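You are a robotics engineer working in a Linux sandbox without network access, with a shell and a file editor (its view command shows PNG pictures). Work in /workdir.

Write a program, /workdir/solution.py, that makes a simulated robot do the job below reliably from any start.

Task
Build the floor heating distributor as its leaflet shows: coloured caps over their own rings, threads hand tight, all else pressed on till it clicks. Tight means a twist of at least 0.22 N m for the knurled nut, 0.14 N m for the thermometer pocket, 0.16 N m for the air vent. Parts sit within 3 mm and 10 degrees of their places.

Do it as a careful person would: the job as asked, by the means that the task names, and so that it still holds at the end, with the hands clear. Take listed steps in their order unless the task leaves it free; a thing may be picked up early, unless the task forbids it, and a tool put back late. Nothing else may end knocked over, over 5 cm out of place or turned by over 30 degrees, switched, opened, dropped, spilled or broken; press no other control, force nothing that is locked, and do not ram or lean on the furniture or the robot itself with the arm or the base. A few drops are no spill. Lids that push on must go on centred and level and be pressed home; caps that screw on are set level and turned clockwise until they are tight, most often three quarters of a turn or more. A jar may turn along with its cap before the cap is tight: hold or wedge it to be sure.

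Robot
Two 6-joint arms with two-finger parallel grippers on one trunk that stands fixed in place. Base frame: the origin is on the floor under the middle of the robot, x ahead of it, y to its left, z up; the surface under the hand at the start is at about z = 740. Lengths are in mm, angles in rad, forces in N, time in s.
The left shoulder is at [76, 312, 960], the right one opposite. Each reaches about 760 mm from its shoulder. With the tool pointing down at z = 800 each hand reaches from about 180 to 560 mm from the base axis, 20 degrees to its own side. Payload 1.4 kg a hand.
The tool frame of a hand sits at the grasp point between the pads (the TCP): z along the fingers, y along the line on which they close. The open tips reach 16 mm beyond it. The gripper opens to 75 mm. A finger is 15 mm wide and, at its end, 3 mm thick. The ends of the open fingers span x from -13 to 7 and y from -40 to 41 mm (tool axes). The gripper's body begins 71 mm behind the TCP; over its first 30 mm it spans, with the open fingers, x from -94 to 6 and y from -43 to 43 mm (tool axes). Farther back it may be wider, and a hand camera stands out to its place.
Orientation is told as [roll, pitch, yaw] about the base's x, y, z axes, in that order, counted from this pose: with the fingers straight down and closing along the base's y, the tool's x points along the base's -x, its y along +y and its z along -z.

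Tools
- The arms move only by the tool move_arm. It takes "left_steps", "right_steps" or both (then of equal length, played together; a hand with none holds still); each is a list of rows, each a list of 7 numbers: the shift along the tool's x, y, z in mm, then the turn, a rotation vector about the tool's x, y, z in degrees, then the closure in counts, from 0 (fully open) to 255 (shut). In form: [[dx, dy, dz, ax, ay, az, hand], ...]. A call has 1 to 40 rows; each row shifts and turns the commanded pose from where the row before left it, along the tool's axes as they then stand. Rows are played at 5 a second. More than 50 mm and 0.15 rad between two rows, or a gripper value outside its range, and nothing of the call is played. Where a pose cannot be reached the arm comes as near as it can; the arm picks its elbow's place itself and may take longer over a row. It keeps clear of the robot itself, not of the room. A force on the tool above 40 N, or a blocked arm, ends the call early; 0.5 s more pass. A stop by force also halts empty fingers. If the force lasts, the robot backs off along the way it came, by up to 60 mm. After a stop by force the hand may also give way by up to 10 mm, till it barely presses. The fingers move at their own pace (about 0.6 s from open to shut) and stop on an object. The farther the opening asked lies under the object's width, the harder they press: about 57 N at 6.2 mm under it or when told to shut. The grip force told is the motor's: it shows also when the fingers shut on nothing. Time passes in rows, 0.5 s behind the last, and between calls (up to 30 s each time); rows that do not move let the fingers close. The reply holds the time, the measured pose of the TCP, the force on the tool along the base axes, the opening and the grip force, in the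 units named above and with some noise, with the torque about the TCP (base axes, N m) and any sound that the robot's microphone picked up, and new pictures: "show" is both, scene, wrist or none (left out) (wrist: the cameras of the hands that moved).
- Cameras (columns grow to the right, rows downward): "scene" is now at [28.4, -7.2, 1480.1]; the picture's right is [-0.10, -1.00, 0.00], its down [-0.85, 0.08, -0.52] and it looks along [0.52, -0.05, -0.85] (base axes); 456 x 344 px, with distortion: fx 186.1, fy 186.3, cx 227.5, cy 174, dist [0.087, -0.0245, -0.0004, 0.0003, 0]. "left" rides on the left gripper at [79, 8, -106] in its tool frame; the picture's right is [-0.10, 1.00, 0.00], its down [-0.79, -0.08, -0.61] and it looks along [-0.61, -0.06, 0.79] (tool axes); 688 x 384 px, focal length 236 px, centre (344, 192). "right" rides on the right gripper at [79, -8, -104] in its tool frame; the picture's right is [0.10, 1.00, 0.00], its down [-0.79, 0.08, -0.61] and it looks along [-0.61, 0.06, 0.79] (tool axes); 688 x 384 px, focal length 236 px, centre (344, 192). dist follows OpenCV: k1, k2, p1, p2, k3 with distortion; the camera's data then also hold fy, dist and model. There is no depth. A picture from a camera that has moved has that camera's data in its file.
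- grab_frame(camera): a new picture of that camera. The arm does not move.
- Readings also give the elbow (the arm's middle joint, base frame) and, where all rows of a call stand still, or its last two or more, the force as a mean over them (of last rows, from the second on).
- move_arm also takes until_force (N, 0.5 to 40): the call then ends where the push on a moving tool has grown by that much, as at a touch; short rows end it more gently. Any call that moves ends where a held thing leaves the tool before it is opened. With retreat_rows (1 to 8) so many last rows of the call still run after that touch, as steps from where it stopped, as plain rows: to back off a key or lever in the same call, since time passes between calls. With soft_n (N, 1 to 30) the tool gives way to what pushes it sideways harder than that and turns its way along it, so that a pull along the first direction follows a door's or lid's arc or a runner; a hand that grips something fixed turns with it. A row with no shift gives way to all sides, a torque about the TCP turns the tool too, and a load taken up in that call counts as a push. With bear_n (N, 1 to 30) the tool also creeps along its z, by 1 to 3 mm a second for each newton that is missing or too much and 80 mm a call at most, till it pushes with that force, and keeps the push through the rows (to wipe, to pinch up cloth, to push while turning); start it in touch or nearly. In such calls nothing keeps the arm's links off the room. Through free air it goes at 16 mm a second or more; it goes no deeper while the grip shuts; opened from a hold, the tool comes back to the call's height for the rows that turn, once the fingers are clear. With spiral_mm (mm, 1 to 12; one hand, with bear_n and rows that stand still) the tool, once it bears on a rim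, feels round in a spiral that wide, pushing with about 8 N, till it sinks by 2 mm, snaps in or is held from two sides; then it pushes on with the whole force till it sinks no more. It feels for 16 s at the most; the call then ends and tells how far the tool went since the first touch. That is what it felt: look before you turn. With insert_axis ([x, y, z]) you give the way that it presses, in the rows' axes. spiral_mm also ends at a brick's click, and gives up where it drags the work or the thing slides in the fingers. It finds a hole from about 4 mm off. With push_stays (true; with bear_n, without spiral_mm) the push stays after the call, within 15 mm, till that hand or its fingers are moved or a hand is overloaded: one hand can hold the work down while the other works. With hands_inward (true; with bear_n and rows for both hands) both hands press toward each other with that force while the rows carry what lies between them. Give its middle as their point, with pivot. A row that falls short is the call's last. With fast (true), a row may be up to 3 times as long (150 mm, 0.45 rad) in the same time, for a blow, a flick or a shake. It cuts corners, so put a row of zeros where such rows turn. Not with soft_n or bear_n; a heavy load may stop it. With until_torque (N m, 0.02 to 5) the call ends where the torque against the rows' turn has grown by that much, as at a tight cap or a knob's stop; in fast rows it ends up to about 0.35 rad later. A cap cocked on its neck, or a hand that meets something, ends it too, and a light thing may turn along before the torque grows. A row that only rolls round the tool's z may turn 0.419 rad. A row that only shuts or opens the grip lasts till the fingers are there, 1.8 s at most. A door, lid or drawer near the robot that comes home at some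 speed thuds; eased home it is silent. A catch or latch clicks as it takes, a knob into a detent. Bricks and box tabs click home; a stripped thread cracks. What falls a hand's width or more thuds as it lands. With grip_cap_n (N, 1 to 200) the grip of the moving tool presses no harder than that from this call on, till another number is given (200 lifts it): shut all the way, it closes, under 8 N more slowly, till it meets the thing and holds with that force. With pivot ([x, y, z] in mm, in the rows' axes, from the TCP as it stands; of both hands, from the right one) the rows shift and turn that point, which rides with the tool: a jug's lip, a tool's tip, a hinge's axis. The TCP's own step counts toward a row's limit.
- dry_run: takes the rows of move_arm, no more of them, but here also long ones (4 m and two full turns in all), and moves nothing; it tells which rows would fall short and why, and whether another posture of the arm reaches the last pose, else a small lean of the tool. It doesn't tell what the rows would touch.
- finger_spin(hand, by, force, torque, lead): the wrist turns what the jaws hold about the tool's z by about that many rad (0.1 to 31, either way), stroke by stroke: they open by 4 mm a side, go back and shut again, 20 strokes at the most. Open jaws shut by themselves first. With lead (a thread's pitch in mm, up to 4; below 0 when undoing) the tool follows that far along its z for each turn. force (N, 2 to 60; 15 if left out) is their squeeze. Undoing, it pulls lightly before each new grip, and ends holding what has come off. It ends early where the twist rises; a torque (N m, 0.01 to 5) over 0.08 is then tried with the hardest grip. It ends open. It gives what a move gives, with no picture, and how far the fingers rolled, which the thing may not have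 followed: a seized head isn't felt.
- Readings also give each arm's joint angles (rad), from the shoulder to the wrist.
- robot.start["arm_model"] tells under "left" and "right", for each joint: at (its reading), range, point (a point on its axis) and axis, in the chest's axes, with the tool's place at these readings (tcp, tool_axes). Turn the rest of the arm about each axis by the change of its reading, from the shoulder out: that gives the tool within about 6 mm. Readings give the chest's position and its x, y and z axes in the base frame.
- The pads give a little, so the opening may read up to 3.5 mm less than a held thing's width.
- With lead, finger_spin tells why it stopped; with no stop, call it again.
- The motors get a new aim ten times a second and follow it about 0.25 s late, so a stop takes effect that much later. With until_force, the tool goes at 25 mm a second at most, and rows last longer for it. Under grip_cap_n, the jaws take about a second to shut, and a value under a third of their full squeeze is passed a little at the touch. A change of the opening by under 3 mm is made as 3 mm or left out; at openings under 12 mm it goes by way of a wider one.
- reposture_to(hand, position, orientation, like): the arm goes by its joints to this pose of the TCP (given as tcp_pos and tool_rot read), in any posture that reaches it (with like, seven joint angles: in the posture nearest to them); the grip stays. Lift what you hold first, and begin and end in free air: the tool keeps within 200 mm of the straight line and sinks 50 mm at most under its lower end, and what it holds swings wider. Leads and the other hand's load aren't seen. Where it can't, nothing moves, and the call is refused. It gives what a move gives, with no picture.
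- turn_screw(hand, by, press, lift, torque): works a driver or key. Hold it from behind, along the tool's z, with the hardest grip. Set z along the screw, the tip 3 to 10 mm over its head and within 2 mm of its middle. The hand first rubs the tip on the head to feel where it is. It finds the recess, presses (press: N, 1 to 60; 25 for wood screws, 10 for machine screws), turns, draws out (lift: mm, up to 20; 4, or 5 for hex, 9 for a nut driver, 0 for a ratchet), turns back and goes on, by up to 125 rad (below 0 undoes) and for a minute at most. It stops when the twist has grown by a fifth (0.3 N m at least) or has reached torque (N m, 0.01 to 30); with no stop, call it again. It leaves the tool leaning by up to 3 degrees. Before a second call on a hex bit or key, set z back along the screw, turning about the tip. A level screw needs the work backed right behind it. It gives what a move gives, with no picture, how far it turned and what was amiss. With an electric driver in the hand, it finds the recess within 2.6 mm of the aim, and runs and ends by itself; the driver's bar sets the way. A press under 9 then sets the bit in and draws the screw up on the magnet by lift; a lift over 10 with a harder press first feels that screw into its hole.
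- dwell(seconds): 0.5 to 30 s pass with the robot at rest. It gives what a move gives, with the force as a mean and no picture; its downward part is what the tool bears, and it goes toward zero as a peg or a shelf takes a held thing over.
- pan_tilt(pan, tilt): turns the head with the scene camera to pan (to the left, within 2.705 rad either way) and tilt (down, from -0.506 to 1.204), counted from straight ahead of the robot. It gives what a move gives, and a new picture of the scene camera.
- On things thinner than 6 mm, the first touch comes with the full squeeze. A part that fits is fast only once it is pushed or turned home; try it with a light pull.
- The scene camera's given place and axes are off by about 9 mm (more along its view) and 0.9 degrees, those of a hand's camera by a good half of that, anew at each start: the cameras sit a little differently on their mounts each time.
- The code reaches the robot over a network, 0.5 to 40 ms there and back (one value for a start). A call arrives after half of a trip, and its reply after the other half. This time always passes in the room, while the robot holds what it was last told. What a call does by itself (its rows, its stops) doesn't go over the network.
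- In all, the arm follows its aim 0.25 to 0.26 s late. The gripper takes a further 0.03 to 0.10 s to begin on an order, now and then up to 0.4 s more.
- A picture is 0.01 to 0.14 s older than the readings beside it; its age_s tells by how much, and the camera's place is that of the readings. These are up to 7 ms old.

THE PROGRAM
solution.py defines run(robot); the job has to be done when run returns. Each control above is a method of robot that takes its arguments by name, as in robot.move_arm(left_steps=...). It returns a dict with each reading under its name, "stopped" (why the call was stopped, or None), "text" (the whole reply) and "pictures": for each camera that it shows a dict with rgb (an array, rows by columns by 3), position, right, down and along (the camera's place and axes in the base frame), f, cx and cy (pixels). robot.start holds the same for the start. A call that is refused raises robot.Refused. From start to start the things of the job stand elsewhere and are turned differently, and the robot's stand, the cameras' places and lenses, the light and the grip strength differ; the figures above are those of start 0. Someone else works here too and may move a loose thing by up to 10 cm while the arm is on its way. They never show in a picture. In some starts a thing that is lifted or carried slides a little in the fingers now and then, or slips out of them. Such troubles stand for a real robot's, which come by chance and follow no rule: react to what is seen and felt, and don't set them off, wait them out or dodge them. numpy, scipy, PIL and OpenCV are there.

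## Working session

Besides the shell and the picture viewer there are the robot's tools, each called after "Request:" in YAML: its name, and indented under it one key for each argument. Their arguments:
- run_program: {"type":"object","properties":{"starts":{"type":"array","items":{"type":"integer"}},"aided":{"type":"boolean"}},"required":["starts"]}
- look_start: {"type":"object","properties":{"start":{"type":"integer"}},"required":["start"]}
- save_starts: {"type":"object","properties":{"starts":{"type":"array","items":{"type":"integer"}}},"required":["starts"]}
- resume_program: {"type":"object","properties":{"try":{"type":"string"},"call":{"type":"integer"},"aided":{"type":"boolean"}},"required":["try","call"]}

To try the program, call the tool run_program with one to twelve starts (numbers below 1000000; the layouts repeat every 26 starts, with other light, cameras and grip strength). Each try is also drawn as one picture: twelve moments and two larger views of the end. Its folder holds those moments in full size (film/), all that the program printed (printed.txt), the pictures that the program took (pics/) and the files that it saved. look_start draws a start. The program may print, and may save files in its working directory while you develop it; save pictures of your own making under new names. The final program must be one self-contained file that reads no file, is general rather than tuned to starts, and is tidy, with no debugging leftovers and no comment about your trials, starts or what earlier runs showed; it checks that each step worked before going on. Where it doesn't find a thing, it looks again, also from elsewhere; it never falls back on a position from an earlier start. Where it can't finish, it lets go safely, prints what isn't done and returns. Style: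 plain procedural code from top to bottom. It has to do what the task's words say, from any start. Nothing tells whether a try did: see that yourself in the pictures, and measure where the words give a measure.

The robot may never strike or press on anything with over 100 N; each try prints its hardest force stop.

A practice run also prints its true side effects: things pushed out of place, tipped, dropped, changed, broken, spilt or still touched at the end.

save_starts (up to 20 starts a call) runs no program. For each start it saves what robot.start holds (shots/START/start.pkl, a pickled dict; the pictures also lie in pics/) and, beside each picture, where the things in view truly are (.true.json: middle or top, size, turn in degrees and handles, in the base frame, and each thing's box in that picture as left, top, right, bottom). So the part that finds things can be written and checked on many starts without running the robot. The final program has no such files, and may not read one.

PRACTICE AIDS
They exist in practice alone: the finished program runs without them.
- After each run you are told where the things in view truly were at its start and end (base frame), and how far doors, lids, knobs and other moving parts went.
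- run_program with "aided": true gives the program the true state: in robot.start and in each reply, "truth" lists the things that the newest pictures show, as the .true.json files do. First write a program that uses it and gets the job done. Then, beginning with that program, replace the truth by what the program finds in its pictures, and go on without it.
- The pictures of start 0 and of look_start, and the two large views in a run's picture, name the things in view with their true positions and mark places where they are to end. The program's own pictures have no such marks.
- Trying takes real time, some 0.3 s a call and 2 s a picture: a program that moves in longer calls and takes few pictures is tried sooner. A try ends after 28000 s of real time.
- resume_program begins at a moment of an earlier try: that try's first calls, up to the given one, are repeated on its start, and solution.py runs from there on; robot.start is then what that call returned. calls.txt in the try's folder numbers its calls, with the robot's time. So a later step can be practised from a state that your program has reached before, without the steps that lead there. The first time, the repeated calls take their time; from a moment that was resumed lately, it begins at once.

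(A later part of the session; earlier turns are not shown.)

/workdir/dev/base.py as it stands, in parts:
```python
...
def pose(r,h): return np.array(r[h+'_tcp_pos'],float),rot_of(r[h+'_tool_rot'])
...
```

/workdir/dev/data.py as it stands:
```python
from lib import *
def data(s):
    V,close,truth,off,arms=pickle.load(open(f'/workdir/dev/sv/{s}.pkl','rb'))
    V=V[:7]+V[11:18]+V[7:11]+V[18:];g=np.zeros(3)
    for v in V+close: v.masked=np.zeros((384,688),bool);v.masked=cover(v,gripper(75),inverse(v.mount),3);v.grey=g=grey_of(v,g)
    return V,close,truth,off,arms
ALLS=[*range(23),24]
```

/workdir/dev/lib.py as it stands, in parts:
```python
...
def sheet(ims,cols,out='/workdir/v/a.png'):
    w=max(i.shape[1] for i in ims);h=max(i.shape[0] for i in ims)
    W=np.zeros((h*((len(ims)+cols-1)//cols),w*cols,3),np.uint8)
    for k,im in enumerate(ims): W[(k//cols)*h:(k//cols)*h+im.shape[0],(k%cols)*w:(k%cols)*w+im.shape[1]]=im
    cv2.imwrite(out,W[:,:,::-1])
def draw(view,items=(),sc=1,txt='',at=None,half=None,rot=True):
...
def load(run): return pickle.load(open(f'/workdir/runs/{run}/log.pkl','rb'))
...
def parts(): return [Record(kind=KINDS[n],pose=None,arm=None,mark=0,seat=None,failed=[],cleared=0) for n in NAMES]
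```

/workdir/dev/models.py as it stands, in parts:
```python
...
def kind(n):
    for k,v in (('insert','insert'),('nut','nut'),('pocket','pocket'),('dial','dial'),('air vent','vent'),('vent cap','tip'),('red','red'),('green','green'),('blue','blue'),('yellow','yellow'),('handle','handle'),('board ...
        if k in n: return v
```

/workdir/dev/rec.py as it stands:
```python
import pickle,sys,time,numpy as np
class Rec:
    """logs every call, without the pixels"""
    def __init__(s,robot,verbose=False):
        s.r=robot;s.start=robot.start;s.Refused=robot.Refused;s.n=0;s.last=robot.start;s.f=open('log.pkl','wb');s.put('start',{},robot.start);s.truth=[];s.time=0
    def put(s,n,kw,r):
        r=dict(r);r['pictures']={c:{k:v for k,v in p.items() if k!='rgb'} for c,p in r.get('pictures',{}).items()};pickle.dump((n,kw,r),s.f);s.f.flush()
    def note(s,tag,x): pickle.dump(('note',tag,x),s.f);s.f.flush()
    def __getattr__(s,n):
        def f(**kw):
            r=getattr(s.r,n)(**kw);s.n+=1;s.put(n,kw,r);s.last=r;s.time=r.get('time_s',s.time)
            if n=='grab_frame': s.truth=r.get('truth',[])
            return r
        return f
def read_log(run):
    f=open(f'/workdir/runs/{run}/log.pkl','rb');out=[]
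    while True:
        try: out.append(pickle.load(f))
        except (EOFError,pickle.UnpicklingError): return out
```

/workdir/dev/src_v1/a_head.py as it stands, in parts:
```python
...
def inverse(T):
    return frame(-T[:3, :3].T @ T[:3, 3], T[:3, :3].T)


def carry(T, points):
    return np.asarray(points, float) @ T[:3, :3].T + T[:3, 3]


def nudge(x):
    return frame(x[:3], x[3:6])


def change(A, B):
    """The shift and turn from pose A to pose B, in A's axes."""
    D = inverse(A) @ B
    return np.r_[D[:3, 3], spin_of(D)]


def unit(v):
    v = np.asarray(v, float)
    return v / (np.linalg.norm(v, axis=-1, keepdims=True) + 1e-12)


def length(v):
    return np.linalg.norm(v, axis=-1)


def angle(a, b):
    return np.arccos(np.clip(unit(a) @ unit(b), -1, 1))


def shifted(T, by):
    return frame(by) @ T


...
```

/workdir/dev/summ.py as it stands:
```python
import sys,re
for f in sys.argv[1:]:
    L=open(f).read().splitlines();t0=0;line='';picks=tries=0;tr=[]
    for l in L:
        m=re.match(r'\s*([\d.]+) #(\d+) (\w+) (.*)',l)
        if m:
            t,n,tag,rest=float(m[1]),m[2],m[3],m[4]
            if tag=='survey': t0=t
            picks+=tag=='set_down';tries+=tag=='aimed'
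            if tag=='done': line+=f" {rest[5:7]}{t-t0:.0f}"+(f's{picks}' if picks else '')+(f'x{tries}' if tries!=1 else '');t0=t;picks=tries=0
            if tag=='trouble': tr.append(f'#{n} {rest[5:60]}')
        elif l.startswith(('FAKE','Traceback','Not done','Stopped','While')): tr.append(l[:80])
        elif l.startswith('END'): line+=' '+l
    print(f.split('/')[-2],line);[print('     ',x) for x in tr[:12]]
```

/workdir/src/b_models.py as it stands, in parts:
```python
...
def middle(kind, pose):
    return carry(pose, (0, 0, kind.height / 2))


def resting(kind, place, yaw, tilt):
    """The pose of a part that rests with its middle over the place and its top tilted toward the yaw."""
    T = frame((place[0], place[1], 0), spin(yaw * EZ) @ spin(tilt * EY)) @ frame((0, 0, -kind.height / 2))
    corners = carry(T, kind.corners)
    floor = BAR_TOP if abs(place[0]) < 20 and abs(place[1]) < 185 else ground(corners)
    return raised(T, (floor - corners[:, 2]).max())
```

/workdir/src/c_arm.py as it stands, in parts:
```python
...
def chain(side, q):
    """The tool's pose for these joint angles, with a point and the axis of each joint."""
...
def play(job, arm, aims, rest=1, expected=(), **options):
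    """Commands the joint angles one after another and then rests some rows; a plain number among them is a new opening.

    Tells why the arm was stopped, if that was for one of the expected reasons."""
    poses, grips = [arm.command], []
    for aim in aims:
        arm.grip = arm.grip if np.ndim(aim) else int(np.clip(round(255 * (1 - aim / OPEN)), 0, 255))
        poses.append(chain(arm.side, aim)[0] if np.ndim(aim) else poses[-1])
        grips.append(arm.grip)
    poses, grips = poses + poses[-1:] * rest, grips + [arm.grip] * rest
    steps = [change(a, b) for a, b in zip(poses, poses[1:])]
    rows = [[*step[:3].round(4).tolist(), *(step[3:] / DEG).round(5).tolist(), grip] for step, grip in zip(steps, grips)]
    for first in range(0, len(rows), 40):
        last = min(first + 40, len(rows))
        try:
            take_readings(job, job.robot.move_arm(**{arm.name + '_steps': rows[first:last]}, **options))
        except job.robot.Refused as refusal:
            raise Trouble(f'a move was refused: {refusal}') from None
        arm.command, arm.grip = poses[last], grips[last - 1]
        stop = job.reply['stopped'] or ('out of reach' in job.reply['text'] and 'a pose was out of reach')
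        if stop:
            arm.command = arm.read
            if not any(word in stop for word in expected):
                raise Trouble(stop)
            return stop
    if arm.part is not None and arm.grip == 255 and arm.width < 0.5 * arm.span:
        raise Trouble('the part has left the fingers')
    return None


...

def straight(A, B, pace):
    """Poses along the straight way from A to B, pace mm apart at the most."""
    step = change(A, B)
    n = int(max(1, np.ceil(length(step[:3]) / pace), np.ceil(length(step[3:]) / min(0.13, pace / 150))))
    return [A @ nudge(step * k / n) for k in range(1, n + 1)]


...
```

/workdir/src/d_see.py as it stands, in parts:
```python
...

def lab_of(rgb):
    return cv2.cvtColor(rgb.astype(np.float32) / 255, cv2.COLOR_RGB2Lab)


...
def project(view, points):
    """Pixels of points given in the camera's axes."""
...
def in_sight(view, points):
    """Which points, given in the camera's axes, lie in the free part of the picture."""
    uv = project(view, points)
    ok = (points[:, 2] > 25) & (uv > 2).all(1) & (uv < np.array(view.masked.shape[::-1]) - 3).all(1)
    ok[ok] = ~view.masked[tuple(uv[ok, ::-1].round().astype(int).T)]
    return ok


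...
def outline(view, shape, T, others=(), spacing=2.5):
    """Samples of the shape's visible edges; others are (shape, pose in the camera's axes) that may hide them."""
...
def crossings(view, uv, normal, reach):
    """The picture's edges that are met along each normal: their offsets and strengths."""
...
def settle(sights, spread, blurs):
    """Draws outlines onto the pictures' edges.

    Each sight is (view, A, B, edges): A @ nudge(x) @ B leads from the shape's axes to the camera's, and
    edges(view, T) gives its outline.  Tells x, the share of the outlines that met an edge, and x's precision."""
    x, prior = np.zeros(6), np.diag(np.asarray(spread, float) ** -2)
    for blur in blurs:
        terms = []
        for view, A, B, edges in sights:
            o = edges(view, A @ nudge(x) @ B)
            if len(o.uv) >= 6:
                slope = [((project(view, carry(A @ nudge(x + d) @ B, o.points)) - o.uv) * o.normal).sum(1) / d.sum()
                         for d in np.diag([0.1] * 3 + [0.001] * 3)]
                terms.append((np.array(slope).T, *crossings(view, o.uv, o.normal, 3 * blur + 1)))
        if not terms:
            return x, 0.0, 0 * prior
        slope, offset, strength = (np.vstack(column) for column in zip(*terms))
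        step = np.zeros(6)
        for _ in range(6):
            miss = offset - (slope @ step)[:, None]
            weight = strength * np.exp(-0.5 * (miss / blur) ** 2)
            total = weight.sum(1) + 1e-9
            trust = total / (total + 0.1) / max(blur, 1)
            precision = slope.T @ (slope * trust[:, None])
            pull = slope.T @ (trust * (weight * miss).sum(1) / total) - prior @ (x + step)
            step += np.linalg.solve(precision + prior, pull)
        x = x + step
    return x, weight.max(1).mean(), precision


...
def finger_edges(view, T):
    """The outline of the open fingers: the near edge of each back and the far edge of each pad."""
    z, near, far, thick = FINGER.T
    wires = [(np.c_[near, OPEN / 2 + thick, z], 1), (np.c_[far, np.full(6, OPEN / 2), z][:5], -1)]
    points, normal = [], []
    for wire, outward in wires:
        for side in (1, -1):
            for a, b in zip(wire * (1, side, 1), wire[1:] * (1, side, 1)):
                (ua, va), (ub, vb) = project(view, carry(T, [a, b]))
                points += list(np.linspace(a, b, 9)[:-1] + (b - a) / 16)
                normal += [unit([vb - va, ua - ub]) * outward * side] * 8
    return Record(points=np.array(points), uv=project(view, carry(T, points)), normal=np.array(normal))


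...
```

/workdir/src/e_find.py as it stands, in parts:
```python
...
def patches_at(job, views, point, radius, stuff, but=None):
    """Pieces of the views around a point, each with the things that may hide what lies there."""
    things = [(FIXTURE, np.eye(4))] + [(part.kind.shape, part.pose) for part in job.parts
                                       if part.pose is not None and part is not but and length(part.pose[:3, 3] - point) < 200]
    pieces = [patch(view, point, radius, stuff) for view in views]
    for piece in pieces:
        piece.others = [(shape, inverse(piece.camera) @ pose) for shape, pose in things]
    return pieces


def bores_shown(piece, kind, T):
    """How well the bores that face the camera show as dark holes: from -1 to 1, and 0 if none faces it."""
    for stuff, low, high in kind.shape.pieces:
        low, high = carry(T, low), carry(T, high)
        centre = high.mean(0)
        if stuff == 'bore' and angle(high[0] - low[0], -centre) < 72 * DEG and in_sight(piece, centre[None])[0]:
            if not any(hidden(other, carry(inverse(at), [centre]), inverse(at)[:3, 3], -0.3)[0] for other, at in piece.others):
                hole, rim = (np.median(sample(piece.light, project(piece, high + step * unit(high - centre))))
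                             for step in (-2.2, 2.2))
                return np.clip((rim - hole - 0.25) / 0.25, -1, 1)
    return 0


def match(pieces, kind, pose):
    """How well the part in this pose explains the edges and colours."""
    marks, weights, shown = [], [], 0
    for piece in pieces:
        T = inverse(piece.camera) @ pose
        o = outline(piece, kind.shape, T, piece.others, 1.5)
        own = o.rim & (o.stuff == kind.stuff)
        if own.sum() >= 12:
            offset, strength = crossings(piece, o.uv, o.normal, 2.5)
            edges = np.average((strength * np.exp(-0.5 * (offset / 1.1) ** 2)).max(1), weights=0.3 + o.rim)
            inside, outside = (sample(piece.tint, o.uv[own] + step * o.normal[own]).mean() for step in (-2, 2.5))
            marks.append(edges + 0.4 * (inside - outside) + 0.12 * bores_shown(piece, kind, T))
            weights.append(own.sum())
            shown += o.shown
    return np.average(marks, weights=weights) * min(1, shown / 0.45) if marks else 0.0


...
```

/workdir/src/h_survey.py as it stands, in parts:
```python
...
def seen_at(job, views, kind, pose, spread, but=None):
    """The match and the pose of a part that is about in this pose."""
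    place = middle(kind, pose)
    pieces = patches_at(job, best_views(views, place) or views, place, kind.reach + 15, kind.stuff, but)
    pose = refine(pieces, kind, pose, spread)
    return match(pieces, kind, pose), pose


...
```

```bash
cd /workdir && python3 - <<'E'
import re
def sub(f,a,b,n=1):
    s=open('src/'+f).read();assert s.count(a)>=1,(f,a);open('src/'+f,'w').write(s.replace(a,b))
sub('c_arm.py','''        poses.append(chain(arm.side, aim)[0] if np.ndim(aim) else poses[-1])
        grips.append(arm.grip)
''','''        poses += straight(poses[-1], chain(arm.side, aim)[0], 48, 0.148) if np.ndim(aim) else poses[-1:]
        grips += [arm.grip] * (len(poses) - 1 - len(grips))
''')
sub('c_arm.py','''def straight(A, B, pace):
    """Poses along the straight way from A to B, pace mm apart at the most."""
    step = change(A, B)
    n = int(max(1, np.ceil(length(step[:3]) / pace), np.ceil(length(step[3:]) / min(0.13, pace / 150))))
''','''def straight(A, B, pace, turn=0.13):
    """Poses along the straight way from A to B, pace mm apart at the most."""
    step = change(A, B)
    n = int(max(1, np.ceil(length(step[:3]) / pace), np.ceil(length(step[3:]) / min(turn, pace / 150))))
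''')
E
cat /tmp/fake3/out.txt | grep -n -i -B12 -A3 "out of reach" | head -80; python3 dev/summ.py /tmp/fake1/out.txt /tmp/fake3/out.txt; head -30 /tmp/fake1/out.txt
```

```text
507-2023.1 #1002 see_again kind=pocket own=0.76 mark=0.76 was=[-276.3  164.7   -3.9]t76h46 pose=[-276.1  164.3   -2.5]t76h47 sunk=1.45 TRUE-EST=[ 0.2  0.1 -1.2] t75 y0
508-2027.4 #1006 close_on miss=[-0.1  -0.03 -0.2   0.    0.    0.  ]
509-2030.1 #1009 see_hold kind=pocket mark=0.75 loose=0.74 slid=False pose=[-276.3  164.3   35.1]t76h47 d=[ 0.18  0.33 -0.8 ] a=0.4 TRUE-EST=[ 0.2 -0.  -2.1] t75 y0
510-2030.1 #1009 deliver seat=0.21 place=inf
511-2030.1 #1009 put_in kind=pocket arm=left tool=[ -7.1 157.2  74.7]t126h-20
512-2036.5 #1011 see_hold kind=pocket mark=0.80 loose=0.79 slid=False pose=[ -0.4 155.2  68.2]t1h-10 d=[ 0.1   0.02 -0.19] a=0.5 TRUE-EST=[ 2.  -0.9 -0.4] t1 y0
513-2039.6 #1014 aimed along=-1 across=0 mouth=[  0.  155.   55.4] foot=[ -0.83 155.29  58.56]
514-2041.3 #1015 feel height=49.40 foot=[ 3.49 -1.38 55.06] force=[-0.7   3.44  0.94]
515-2043.3 #1018 see_hold kind=pocket mark=0.80 loose=0.79 slid=False pose=[ -0.5 155.1  64.8]t0h-67 d=[ 0.51 -0.07 -0.71] a=0.4 TRUE-EST=[ 2.8 -1.1 -0.4] t2 y0
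516-2047.1 #1021 aimed along=-1 across=0 mouth=[  0.  155.   55.4] foot=[ -1.34 155.97  57.82]
517-2048.8 #1022 feel height=49.40 foot=[ 3.47 -1.02 55.09] force=[ 0.3  -1.55  1.08]
518-2050.8 #1025 see_hold kind=pocket mark=0.82 loose=0.82 slid=False pose=[  1.2 154.9  64.7]t0h-60 d=[-0.44  0.11  0.57] a=0.2 TRUE-EST=[ 1.8 -1.5 -0.4] t2 y0
519:pocket: a pose was out of reach.
520:2054.8 #1026 trouble text=a pose was out of reach
521-2055.7 #1027 deliver seat=0.18 place=inf
522-2055.7 #1027 put_in kind=pocket arm=left tool=[ -6.8 157.8  74.5]t125h-25
523-2059.7 #1028 travel arm=left goal=[ -6.8 157.8 110. ]t125h-25 miss=[-2.97  0.11 -2.81  0.01 -0.    0.01] rows=15 legs=1
fake1  in53x2 in34 in33 in35 nu155 nu222 nu178 nu160 re39 ye31 gr41 bl30 po226s1x4 ve157 di40 ti36 ha68s1 END 1605.6 real 65 cpu 65
      #247 a move was refused: row too long [9.8646, 4.7493, -1.26
fake3  in46 in68s1 in73s1 in93s1x4 nu246 nu196 nu174 nu167 re91s2 ye96s1x4 gr37 bl31 po874s3x26 ve200s1 di103s1x5 ti39 ha65s1 END 2671.8 real 103 cpu 103
      #552 a move was refused: row too long [10.3918, 4.0597, 0.39
      #621 the part cannot be taken
      FAKE: set down badly red 96.33716623329421 -0.4434891769676046
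      #881 the part does not go in
      #991 the part does not go in
      #1026 a pose was out of reach
  33.3 #25 survey arm=left agreed=11 fits=[0.49, 0.46, 0.49, 0.44, 0.48, 0.49, 0.51, 0.52, 0.51, 0.5, 0.48]
  63.1 #48 survey arm=right agreed=11 fits=[0.48, 0.45, 0.45, 0.44, 0.45, 0.51, 0.48, 0.48, 0.47, 0.49, 0.51]
    insert [-123.9  311.1    0.3]t0h137 0.76
    insert [-129.9  260.9    0.2]t1h-173 0.73
    insert [-194.3  203.2   -8.6]t0h84 0.67
    insert [-185.2  427.    -8.8]t0h-118 0.65
    nut [ -63.7 -303.6    0. ]t0h44 1.01
    nut [-122.2 -313.1    0. ]t0h81 1.03
    nut [-153.4 -418.3    2.4]t24h-133 0.96
    nut [-334.3 -323.3   -9. ]t0h167 1.15
    red [-213.9  104.3   -8.9]t0h-173 0.97
    yellow [ 32.1 384.5   0.2]t1h-151 0.92
    green [-250.4  -86.7   -8.7]t0h106 0.93
    blue [-189.9   -6.3   -8.3]t1h145 1.01
    pocket [-30.6 365.6  11.5]t90h101 0.82
    vent [ -64.9 -245.7    2.8]t0h171 0.88
    dial [-224.4  330.5   -9.4]t0h-88 1.01
    tip [ -99.  -145.     0.2]t0h162 0.85
    handle [-215.9 -267.2   -0.2]t90h-89 0.70
  63.1 #48 grasp kind=insert arm=left cost=0.09 awkward=0.04 makeshift=False tool=[-200.8  205.1   35.5]t138h-16 width=13.20 pose=[-194.3  203.2   -8.6]t0h84
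  83.0 #50 see_again kind=insert own=0.76 mark=0.76 was=[-194.3  203.2   -8.6]t0h84 pose=[-194.6  203.4   -8.3]t0h-1 sunk=0.23 TRUE-EST=[-0.1  0.1  0.1] t0 y0
  87.3 #54 close_on miss=[-0.06 -0.27 -0.1  -0.    0.   -0.01]
  90.0 #57 see_hold kind=insert mark=0.79 loose=0.79 slid=False pose=[-196.   204.2   30.4]t0h7 d=[ 0.38  0.59 -0.85] a=0.2 TRUE-EST=[ 0.7 -0.1 -0.3] t0 y0
  90.0 #57 deliver seat=0.05 place=inf
  90.0 #57 put_in kind=insert arm=left tool=[-5.8 94.5 89.4]t138h-20
  94.1 #59 see_hold kind=insert mark=0.77 loose=0.77 slid=False pose=[-1.5 92.  83.8]t0h78 d=[ 0.04  0.02 -0.13] a=0.0 TRUE-EST=[ 0.8 -0.4 -0.3] t1 y0
  97.1 #62 aimed along=-1 across=0 mouth=[ 0.  93.  69.7] foot=[-1.34 92.29 72.43]
  98.8 #63 feel height=63.70 foot=[ 4.78 -2.44 69.41] force=[-0.32 -0.31  4.09]
 100.8 #66 see_hold kind=insert mark=0.74 loose=0.75 slid=False pose=[-0.2 91.8 80. ]t0h122 d=[-0.09 -0.01  0.03] a=0.2 TRUE-EST=[ 0.7 -0.3 -0.3] t1 y0
 103.8 #69 aimed along=-1 across=0 mouth=[ 0.  93.  69.7] foot=[-1.33 92.22 72.93]
```

```bash
cd /workdir/dev && cat t26.py | head -30; python3 - <<'E'
from data import *
for s in ALLS:
    V,close,truth,off,arms=data(s)
    print(s,[getattr(v,'what',None) for v in close],[ (n,t) for n,P,t,y in truth if t and t>5])
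E
```

```text
from lib import *
def tiltof(T): return np.degrees(np.arccos(-T[2,2]))*(1 if T[2,0]<0 else -1)
def setup(s):
    V,close,truth,off,arms=pickle.load(open(f'/workdir/dev/sv/{s}.pkl','rb'));job=Record(arms=[Record(**a) for a in arms],parts=parts())
    for a in job.arms: a.local=np.eye(4);a.q=posture(a,*PARK)
    F=pickle.load(open(f'sv/found{s}.pkl','rb'))
    for p,(n,P) in zip(job.parts,F):
        if P is None:
            c=[t[1] for t in truth if t[0]==n and not any(Q is not None and length(middle(KINDS[m],Q)-t[1])<12 for m,Q in F)][0];P=resting(p.kind,c,0,0)
        if s==18 and n=='tip' or s==3 and n=='nut' and P[2,2]<.5: P=resting(p.kind,middle(p.kind,P),0,0)
        p.pose=P
    return job,off
if __name__=='__main__':
  for s in map(int,sys.argv[1:]):
    job,off=setup(s);line='';t0=time.process_time();picks=0
    for seat in leaflet():
        c=[]
        for p in job.parts:
            if p.kind is seat.kind and p.seat is None:
                plan=new_plan(job,p,seat);c.append((choose_grasp(job,plan).cost,len(c),plan))
        if min(c)[0]>1.6:
            for _,_,plan in c: add_detours(job,plan)
            c=[(choose_grasp(job,plan).cost,k,plan) for _,k,plan in c]
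        cost,_,plan=min(c);p=plan.part;line+=f' {p.kind.name[:2]}{cost:.1f}:'
        for k in range(8):
            g=choose_grasp(job,plan)
            if g.cost==np.inf: line+='NONE' +('seat' if plan.held.min()==np.inf else '');break
            a=g.arm;a.hold=inverse(g.tool)@p.pose;a.span,a.opening=g.width,g.opening;picks+=1
            c1,P=choose_seating(a,plan);c2,Q=choose_place(a,plan) if plan.spots is not None else (np.inf,None)
            line+=f'{a.name[0].upper()}{tiltof(g.tool):.0f}'+('!' if g.makeshift else '')+(f'[{g.awkward:.1f}w{g.width:.0f}]' if g.awkward>.7 else '');c1=np.inf if g.makeshift else c1
0 [] [('pocket', 90), ('vent', 90)]
1 [] [('nut', 30), ('pocket', 90), ('handle', 90)]
2 [] [('insert', 81), ('pocket', 76), ('vent', 90), ('handle', 90)]
3 [] [('nut', 19), ('green', 22), ('pocket', 75), ('dial', 180), ('vent', 90)]
4 [] [('insert', 81), ('nut', 30), ('pocket', 90), ('vent', 90)]
5 [] [('pocket', 90), ('vent', 90)]
6 [] [('nut', 32), ('pocket', 90), ('dial', 11)]
7 [] [('yellow', 22), ('pocket', 90)]
8 [] [('insert', 81), ('pocket', 94)]
9 [] [('insert', 81), ('nut', 30), ('red', 20), ('pocket', 90)]
10 [] [('nut', 26), ('pocket', 90), ('vent', 90)]
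11 [] [('pocket', 75), ('dial', 180), ('vent', 90)]
12 ['pocket', 'dial', 'tip', 'tip', 'handle', 'handle'] [('nut', 20), ('pocket', 90), ('vent', 90), ('tip', 180), ('handle', 90)]
13 ['pocket', 'dial', 'tip', 'tip'] [('nut', 22), ('blue', 20), ('pocket', 90), ('vent', 90), ('tip', 180)]
14 ['pocket', 'dial', 'tip', 'tip'] [('pocket', 90), ('vent', 90)]
15 ['pocket', 'dial', 'tip', 'tip', 'handle', 'handle'] [('pocket', 90), ('vent', 90), ('handle', 90)]
16 ['pocket', 'dial', 'tip', 'handle', 'handle'] [('nut', 30), ('pocket', 90), ('vent', 90), ('handle', 90)]
17 ['pocket', 'dial', 'tip', 'tip'] [('pocket', 90)]
18 ['pocket', 'dial', 'tip', 'tip', 'handle', 'handle'] [('blue', 28), ('pocket', 90), ('vent', 90), ('handle', 90)]
19 ['pocket', 'dial', 'tip', 'tip'] [('nut', 22), ('green', 19), ('pocket', 90), ('vent', 90)]
20 ['pocket', 'dial', 'tip', 'tip', 'handle', 'handle'] [('nut', 26), ('pocket', 90), ('vent', 90), ('handle', 90)]
21 ['dial', 'pocket', 'tip', 'tip', 'handle', 'handle'] [('nut', 22), ('yellow', 18), ('dial', 180), ('tip', 180), ('handle', 90), ('pocket', 90)]
22 ['pocket', 'dial', 'tip', 'tip'] [('pocket', 90), ('vent', 90)]
24 ['pocket', 'dial', 'tip', 'tip', 'handle', 'handle'] [('insert', 6), ('blue', 22), ('pocket', 90), ('tip', 180), ('handle', 90)]
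```

```bash
cd /workdir && python3 - <<'E'
def sub(f,a,b,n=1):
    s=open('src/'+f).read();assert s.count(a)>=1,(f,a);open('src/'+f,'w').write(s.replace(a,b))
sub('d_see.py','''    x, prior = np.zeros(6), np.diag(np.asarray(spread, float) ** -2)
    for blur in blurs:''','''    x, prior = np.zeros(7), np.diag(np.r_[spread, BLOOM] ** -2.0)
    for blur in blurs:''')
sub('d_see.py','''                slope = [((project(view, carry(A @ nudge(x + d) @ B, o.points)) - o.uv) * o.normal).sum(1) / d.sum()
                         for d in np.diag([0.1] * 3 + [0.001] * 3)]
                terms.append((np.array(slope).T, *crossings(view, o.uv, o.normal, 3 * blur + 1)))
        if not terms:
            return x, 0.0, 0 * prior
        slope, offset, strength = (np.vstack(column) for column in zip(*terms))
        step = np.zeros(6)
''','''                slope = [((project(view, carry(A @ nudge(x[:6] + d) @ B, o.points)) - o.uv) * o.normal).sum(1) / d.sum()
                         for d in np.diag([0.1] * 3 + [0.001] * 3)]
                terms.append((np.array([*slope, o.rim]).T, *crossings(view, o.uv, o.normal, 3 * blur + 1)))
        if not terms:
            return x[:6], 0.0, np.zeros((6, 6))
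        slope, offset, strength = (np.vstack(column) for column in zip(*terms))
        x[6], step = 0, np.zeros(7)
''')
sub('d_see.py','''    return x, weight.max(1).mean(), precision
''','''    return x[:6], weight.max(1).mean(), precision[:6, :6]
''')
sub('d_see.py','''normal=np.array(normal))''','''normal=np.array(normal), rim=np.zeros(len(points)))''')
sub('d_see.py','''def lab_of(rgb):''','''BLOOM = 0.5  # by how many pixels a thing's rim may seem grown or shrunk


def lab_of(rgb):''')
E
cd dev && cat > t27.py <<'E'
from data import *
import lib
R={}
for s in [*range(12,23),24]:
    V,close,truth,off,arms=data(s);F=pickle.load(open(f'sv/found{s}.pkl','rb'));job=Record(parts=parts(),empty_spots=[])
    for p,(n,P) in zip(job.parts,F): p.pose=P
    for v in close:
        for p in job.parts:
            if p.pose is None: continue
            c=middle(p.kind,p.pose);a=carry(inverse(v.camera),c)
            if length(a)>260 or not in_sight(v,a[None])[0]: continue
            tr=min([(length(P-c),P) for n,P,t,y in truth if n==p.kind.name],key=lambda x:x[0])
            if tr[0]>4: continue
            row=[]
            for b in (.001,.5):
                lib.BLOOM=b;m,P=seen_at(job,[v],p.kind,shifted(p.pose,tr[1]-c),(3,3,3,.01,.01,.15),p)
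                row+=[(middle(p.kind,P)-tr[1])@unit(c-v.camera[:3,3]),m]
            if min(row[1],row[3])>.5: R.setdefault('cap' if p.kind.name in COLOURS else p.kind.name,[]).append(row)
for k,r in R.items():
    r=np.array(r);print(k,len(r),'mean',r.mean(0),'sd',r.std(0)[::2])
E
python3 t27.py
```

```text
Traceback (most recent call last):
  File "/workdir/dev/t27.py", line 12, in <module>
    tr=min([(length(P-c),P) for n,P,t,y in truth if n==p.kind.name],key=lambda x:x[0])
ValueError: min() iterable argument is empty
```

```bash
cd /workdir/dev && sed -i 's/key=lambda x:x\[0\])/key=lambda x:x[0],default=(9,0))/' t27.py && python3 t27.py
```

```text
insert 29 mean [-0.55  0.67 -0.54  0.67] sd [1.44 1.42]
pocket 10 mean [1.36 0.75 0.89 0.74] sd [1.81 1.46]
dial 12 mean [1.25 0.59 1.94 0.58] sd [1.29 1.25]
cap 42 mean [-1.33  0.85 -2.42  0.83] sd [0.86 1.95]
vent 18 mean [-0.11  0.67 -0.87  0.66] sd [1.43 1.4 ]
tip 31 mean [0.91 0.88 0.25 0.87] sd [1.03 0.78]
handle 26 mean [2.58 0.7  0.55 0.69] sd [1.66 2.57]
nut 26 mean [-0.4   0.79 -0.67  0.78] sd [0.86 0.9 ]
```

```bash
cd /workdir && sed -i 's/^BLOOM = 0.5/BLOOM = 0.25/' src/d_see.py && cd dev && cat > t28.py <<'E'
from data import *
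import lib
R={};ims=[]
for s in [*range(12,23),24]:
    V,close,truth,off,arms=data(s);F=pickle.load(open(f'sv/found{s}.pkl','rb'));job=Record(parts=parts(),empty_spots=[])
    for p,(n,P) in zip(job.parts,F): p.pose=P
    for v in close:
        for p in job.parts:
            if p.pose is None or p.kind.height>23.5: continue
            c=middle(p.kind,p.pose);a=carry(inverse(v.camera),c)
            if length(a)>260 or not in_sight(v,a[None])[0]: continue
            tr=min([(length(P-c),P,t) for n,P,t,y in truth if n==p.kind.name],key=lambda x:x[0],default=(9,0))
            if tr[0]>4 or tr[2] not in(0,180): continue
            row=[]
            for t in (tr[2],180-tr[2]):
                m,P=seen_at(job,[v],p.kind,resting(p.kind,c,0,t*DEG),(2,2,.7,.01,.01,.15),p);row+=[m]
            st=90-angle(v.camera[:3,3]-c,EZ)/DEG
            if p.kind.name=='tip':
                print(s,tr[2],np.round(row,2),f'steep {st:.0f} d {length(a):.0f}',angle(p.pose[:3,2],EZ)/DEG//1)
                ims.append(draw(v,sc=3,txt=f'{s} {tr[2]} {row[0]-row[1]:.2f}',at=project(v,a),half=24))
            R.setdefault('cap' if p.kind.name in COLOURS else p.kind.name,[]).append(row[0]-row[1])
for k,r in R.items(): print(k,np.sort(r))
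sheet(ims,8)
E
python3 t28.py
```

```text
12 180 [0.99 0.69] steep 28 d 150 179.0
12 180 [1.08 0.96] steep 60 d 197 179.0
13 180 [0.82 0.61] steep 29 d 146 179.0
13 180 [0.98 0.88] steep 61 d 194 179.0
14 0 [0.84 0.84] steep 27 d 148 0.0
14 0 [0.84 0.79] steep 59 d 199 0.0
15 0 [0.91 0.9 ] steep 27 d 147 0.0
15 0 [0.96 0.75] steep 59 d 196 0.0
15 0 [0.99 0.65] steep 69 d 182 0.0
16 0 [0.88 0.65] steep 60 d 185 0.0
17 0 [0.76 0.71] steep 27 d 143 0.0
17 0 [0.88 0.68] steep 59 d 192 0.0
18 0 [0.71 0.8 ] steep 27 d 146 179.0
18 0 [0.68 0.7 ] steep 59 d 196 179.0
18 0 [0.67 0.74] steep 26 d 156 179.0
18 0 [0.58 0.67] steep 55 d 205 179.0
19 0 [0.84 0.78] steep 27 d 145 0.0
19 0 [0.87 0.79] steep 59 d 195 0.0
20 0 [0.86 0.78] steep 26 d 151 0.0
20 0 [0.8  0.64] steep 59 d 200 0.0
20 0 [0.76 0.81] steep 16 d 207 0.0
20 0 [0.85 0.69] steep 44 d 233 0.0
21 180 [0.77 0.51] steep 30 d 145 179.0
21 180 [0.92 0.86] steep 61 d 193 179.0
21 180 [0.93 0.74] steep 56 d 204 179.0
22 0 [0.76 0.77] steep 26 d 152 0.0
22 0 [0.84 0.67] steep 58 d 199 0.0
24 180 [0.98 0.73] steep 26 d 152 179.0
24 180 [1.06 0.92] steep 58 d 200 179.0
24 180 [0.97 0.71] steep 21 d 182 179.0
24 180 [1.04 0.86] steep 50 d 222 179.0
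cap [-0.12 -0.07 -0.02  0.03  0.04  0.04  0.04  0.05  0.05  0.06  0.06  0.07  0.08  0.08  0.08  0.09  0.09  0.09  0.09  0.09  0.09  0.1   0.1   0.1   0.1   0.11  0.11  0.12  0.12  0.12  0.13  0.15  0.15
  0.16  0.19  0.19  0.2   0.2   0.2   0.24]
tip [-0.09 -0.09 -0.07 -0.05 -0.02 -0.01  0.01  0.02  0.05  0.05  0.06  0.06  0.08  0.08  0.1   0.12  0.14  0.16  0.16  0.17  0.18  0.19  0.2   0.2   0.2   0.24  0.25  0.25  0.26  0.3   0.33]
nut [-0.03  0.03  0.04  0.08  0.09  0.1   0.11  0.12  0.16  0.19  0.42  0.42  0.44  0.44  0.44  0.45  0.45  0.46  0.46  0.49  0.51]
```

View /workdir/v/a.png

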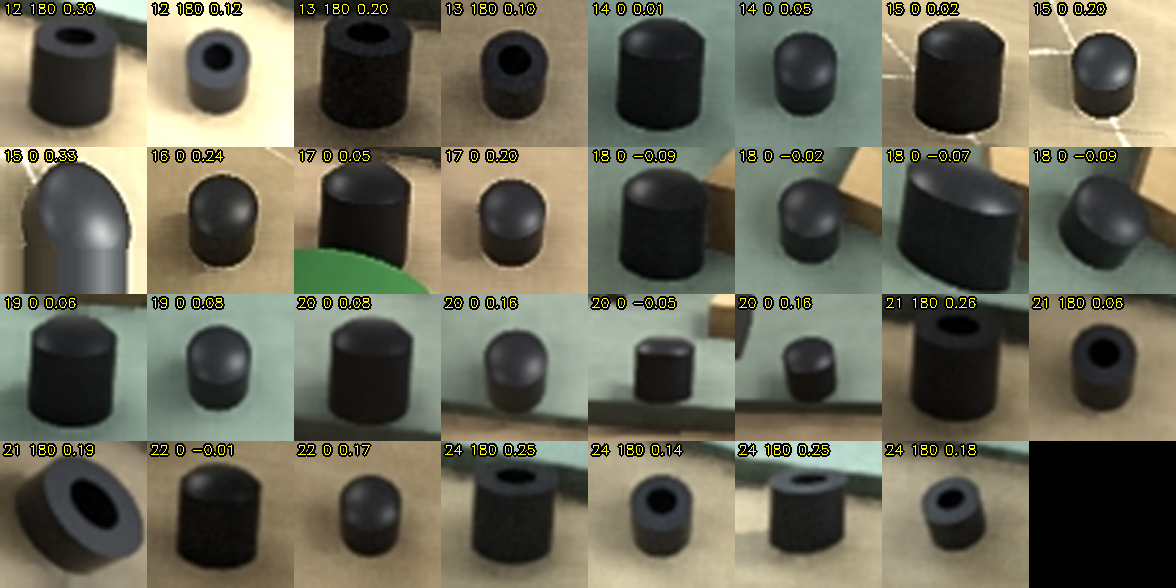

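```bash
cd /workdir/dev && cat > t29.py <<'E'
from data import *
ims=[]
for s in [18,14,15,22]:
    V,close,truth,off,arms=data(s);F=pickle.load(open(f'sv/found{s}.pkl','rb'));job=Record(parts=parts(),empty_spots=[])
    for p,(n,P) in zip(job.parts,F): p.pose=P
    p=job.parts[15];c=middle(p.kind,p.pose);print(s,[t for t in truth if t[0]=='tip'],c)
    for v in [v for v in close if v.what=='tip']:
        a=carry(inverse(v.camera),c)
        for t in (0,180):
            m,P=seen_at(job,[v],p.kind,resting(p.kind,c,0,t*DEG),(2,2,.7,.01,.01,.15),p)
            pc=patches_at(job,[v],c,30,'black',p)[0];o=outline(v,p.kind.shape,inverse(v.camera)@P,pc.others,1.5);b=bores_shown(pc,p.kind,inverse(v.camera)@P)
            ims.append(draw(v,[(o.uv,(255,0,0))],sc=6,txt=f'{s} {t} {m:.2f} b{b:.1f}',at=project(v,a),half=24))
sheet(ims,4)
E
python3 t29.py
```

```text
18 [('tip', array([ -92., -222.,    8.]), 0, 59.0)] [ -91.96 -221.96    7.51]
14 [('tip', array([-136., -160.,    8.]), 0, 126.0)] [-136.17 -160.52    7.62]
15 [('tip', array([-234., -243.,   -1.]), 0, -175.0)] [-234.3  -242.41   -0.94]
22 [('tip', array([-250., -121.,   -1.]), 0, -26.0)] [-250.67 -120.78   -0.96]
```

View /workdir/v/a.png

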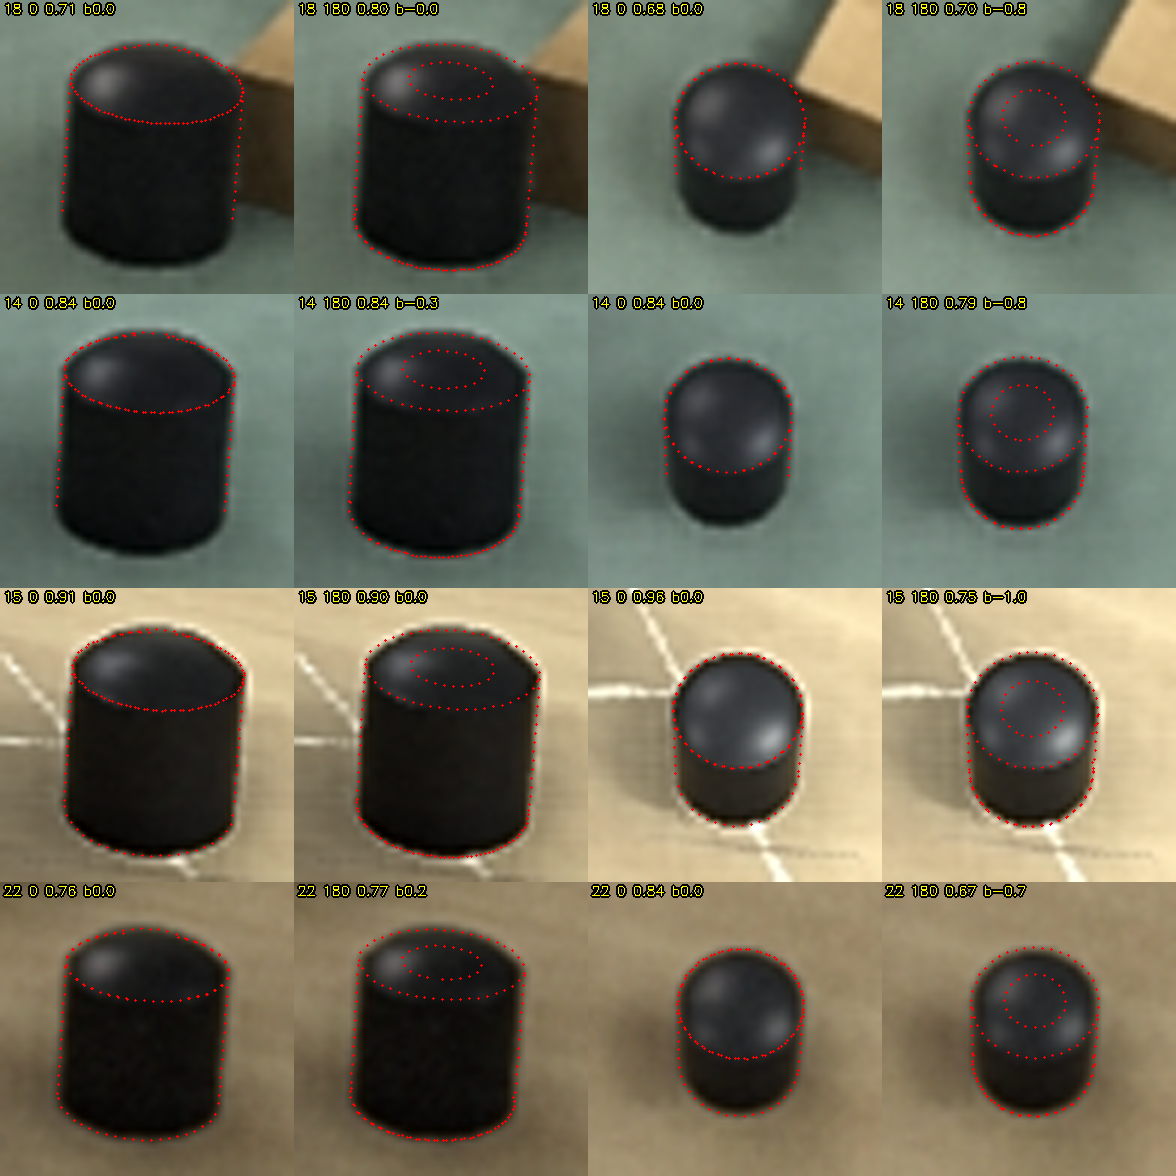

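```bash
cd /workdir && sed -i 's/things = \[(FIXTURE, np.eye(4))\] + \[/things = [(FIXTURE, frame(-1.5 * EZ))] + [/' src/e_find.py && cd dev && cat > t29.py <<'E'
from data import *
import lib,inspect as I
src=open('/workdir/src/e_find.py').read();i=src.index('def bores_shown');j=src.index('def match');exec(src[i:j].replace('bores_shown','raw').replace('np.clip((rim - hole - 0.25) / 0.25, -1, 1)','rim-hole').replace('return 0','return np.nan'))
R={}
for s in [*range(12,23),24]:
    V,close,truth,off,arms=data(s);F=pickle.load(open(f'sv/found{s}.pkl','rb'));job=Record(parts=parts(),empty_spots=[])
    for p,(n,P) in zip(job.parts,F): p.pose=P
    for v in close+V:
        for p in job.parts:
            if p.pose is None or p.kind.height>23.5: continue
            c=middle(p.kind,p.pose);a=carry(inverse(v.camera),c)
            if length(a)>330 or not in_sight(v,a[None])[0]: continue
            tr=min([(length(P-c),P,t) for n,P,t,y in truth if n==p.kind.name],key=lambda x:x[0],default=(9,0))
            if tr[0]>4 or tr[2] not in(0,180): continue
            m0,P=seen_at(job,[v],p.kind,resting(p.kind,c,0,0),(2,2,.7,.01,.01,.15),p)
            m,P=seen_at(job,[v],p.kind,resting(p.kind,c,0,np.pi),(2,2,.7,.01,.01,.15),p)
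            if max(m,m0)<.5: continue
            pc=patches_at(job,[v],c,40,p.kind.stuff,p)[0];b=raw(pc,p.kind,inverse(v.camera)@P)
            R.setdefault(('cap' if p.kind.name in COLOURS else p.kind.name,tr[2],'close' if length(a)<240 else 'far'),[]).append((b,m0-m))
for k,r in sorted(R.items()):
    r=np.array(r);print(k,len(r),'hole',np.nanpercentile(r[:,0],[0,5,25,50,75,95,100]),'upright-flipped',np.percentile(r[:,1],[0,5,25,50,75,95,100]))
E
python3 t29.py
```

```text
('cap', 0, 'close') 31 hole [-0.01 -0.01 -0.    0.    0.01  0.01  0.01] upright-flipped [0.02 0.04 0.08 0.1  0.12 0.2  0.24]
('cap', 0, 'far') 117 hole [-0.01 -0.01 -0.    0.    0.    0.01  0.01] upright-flipped [-0.21 -0.03  0.04  0.08  0.11  0.17  0.32]
('nut', 0, 'close') 16 hole [-0.04 -0.03 -0.01 -0.    0.    0.    0.  ] upright-flipped [0.02 0.04 0.09 0.19 0.42 0.46 0.47]
('nut', 0, 'far') 42 hole [-0.04 -0.02 -0.01 -0.    0.    0.01  0.01] upright-flipped [-0.    0.01  0.07  0.39  0.4   0.45  0.47]
('tip', 0, 'close') 20 hole [-0.12 -0.01  0.03  0.08  0.23  0.27  0.3 ] upright-flipped [-0.05 -0.04  0.01  0.06  0.17  0.24  0.33]
('tip', 0, 'far') 8 hole [-0.26 -0.22 -0.12 -0.02  0.05  0.06  0.06] upright-flipped [-0.04 -0.02  0.06  0.1   0.14  0.18  0.19]
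('tip', 180, 'close') 11 hole [1.04 1.25 1.52 1.61 1.71 1.97 2.01] upright-flipped [-0.3  -0.28 -0.25 -0.19 -0.13 -0.08 -0.06]
('tip', 180, 'far') 1 hole [1.62 1.62 1.62 1.62 1.62 1.62 1.62] upright-flipped [-0.18 -0.18 -0.18 -0.18 -0.18 -0.18 -0.18]
```

```bash
cd /workdir/dev && cat > t30.py <<'E'
from data import *
src=open('/workdir/src/e_find.py').read();i=src.index('def bores_shown');j=src.index('def match');exec(src[i:j].replace('bores_shown','raw').replace('np.clip((rim - hole - 0.25) / 0.25, -1, 1)','rim-hole').replace('return 0','return np.nan'))
R={}
for s in [*range(12,23),24]:
    V,close,truth,off,arms=data(s);F=pickle.load(open(f'sv/found{s}.pkl','rb'));job=Record(parts=parts(),empty_spots=[])
    for p,(n,P) in zip(job.parts,F): p.pose=P
    for v in close+V:
        for p in job.parts:
            if p.pose is None or p.kind.name not in('nut','pocket','handle'): continue
            c=middle(p.kind,p.pose);a=carry(inverse(v.camera),c)
            if length(a)>380 or not in_sight(v,a[None])[0]: continue
            m,P=seen_at(job,[v],p.kind,p.pose,(2,2,.7,.01,.01,.15),p)
            if m<.4: continue
            pc=patches_at(job,[v],c,40,p.kind.stuff,p)[0];b=raw(pc,p.kind,inverse(v.camera)@P)
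            if b==b: R.setdefault((p.kind.name,'close' if length(a)<240 else 'far'),[]).append(b)
for k,r in sorted(R.items()): print(k,len(r),'hole',np.nanpercentile(r,[0,5,25,50,75,95,100]))
E
python3 t30.py
```

```text
('handle', 'close') 6 hole [-0.01  0.03  0.2   0.41  0.58  0.74  0.79]
('handle', 'far') 4 hole [-0.07 -0.03  0.09  0.17  0.31  0.59  0.66]
('nut', 'close') 8 hole [1.33 1.34 1.67 1.89 2.1  2.26 2.29]
('nut', 'far') 94 hole [1.03 1.17 1.49 1.72 1.92 2.27 2.64]
('pocket', 'close') 3 hole [1.18 1.2  1.29 1.4  1.51 1.6  1.62]
```

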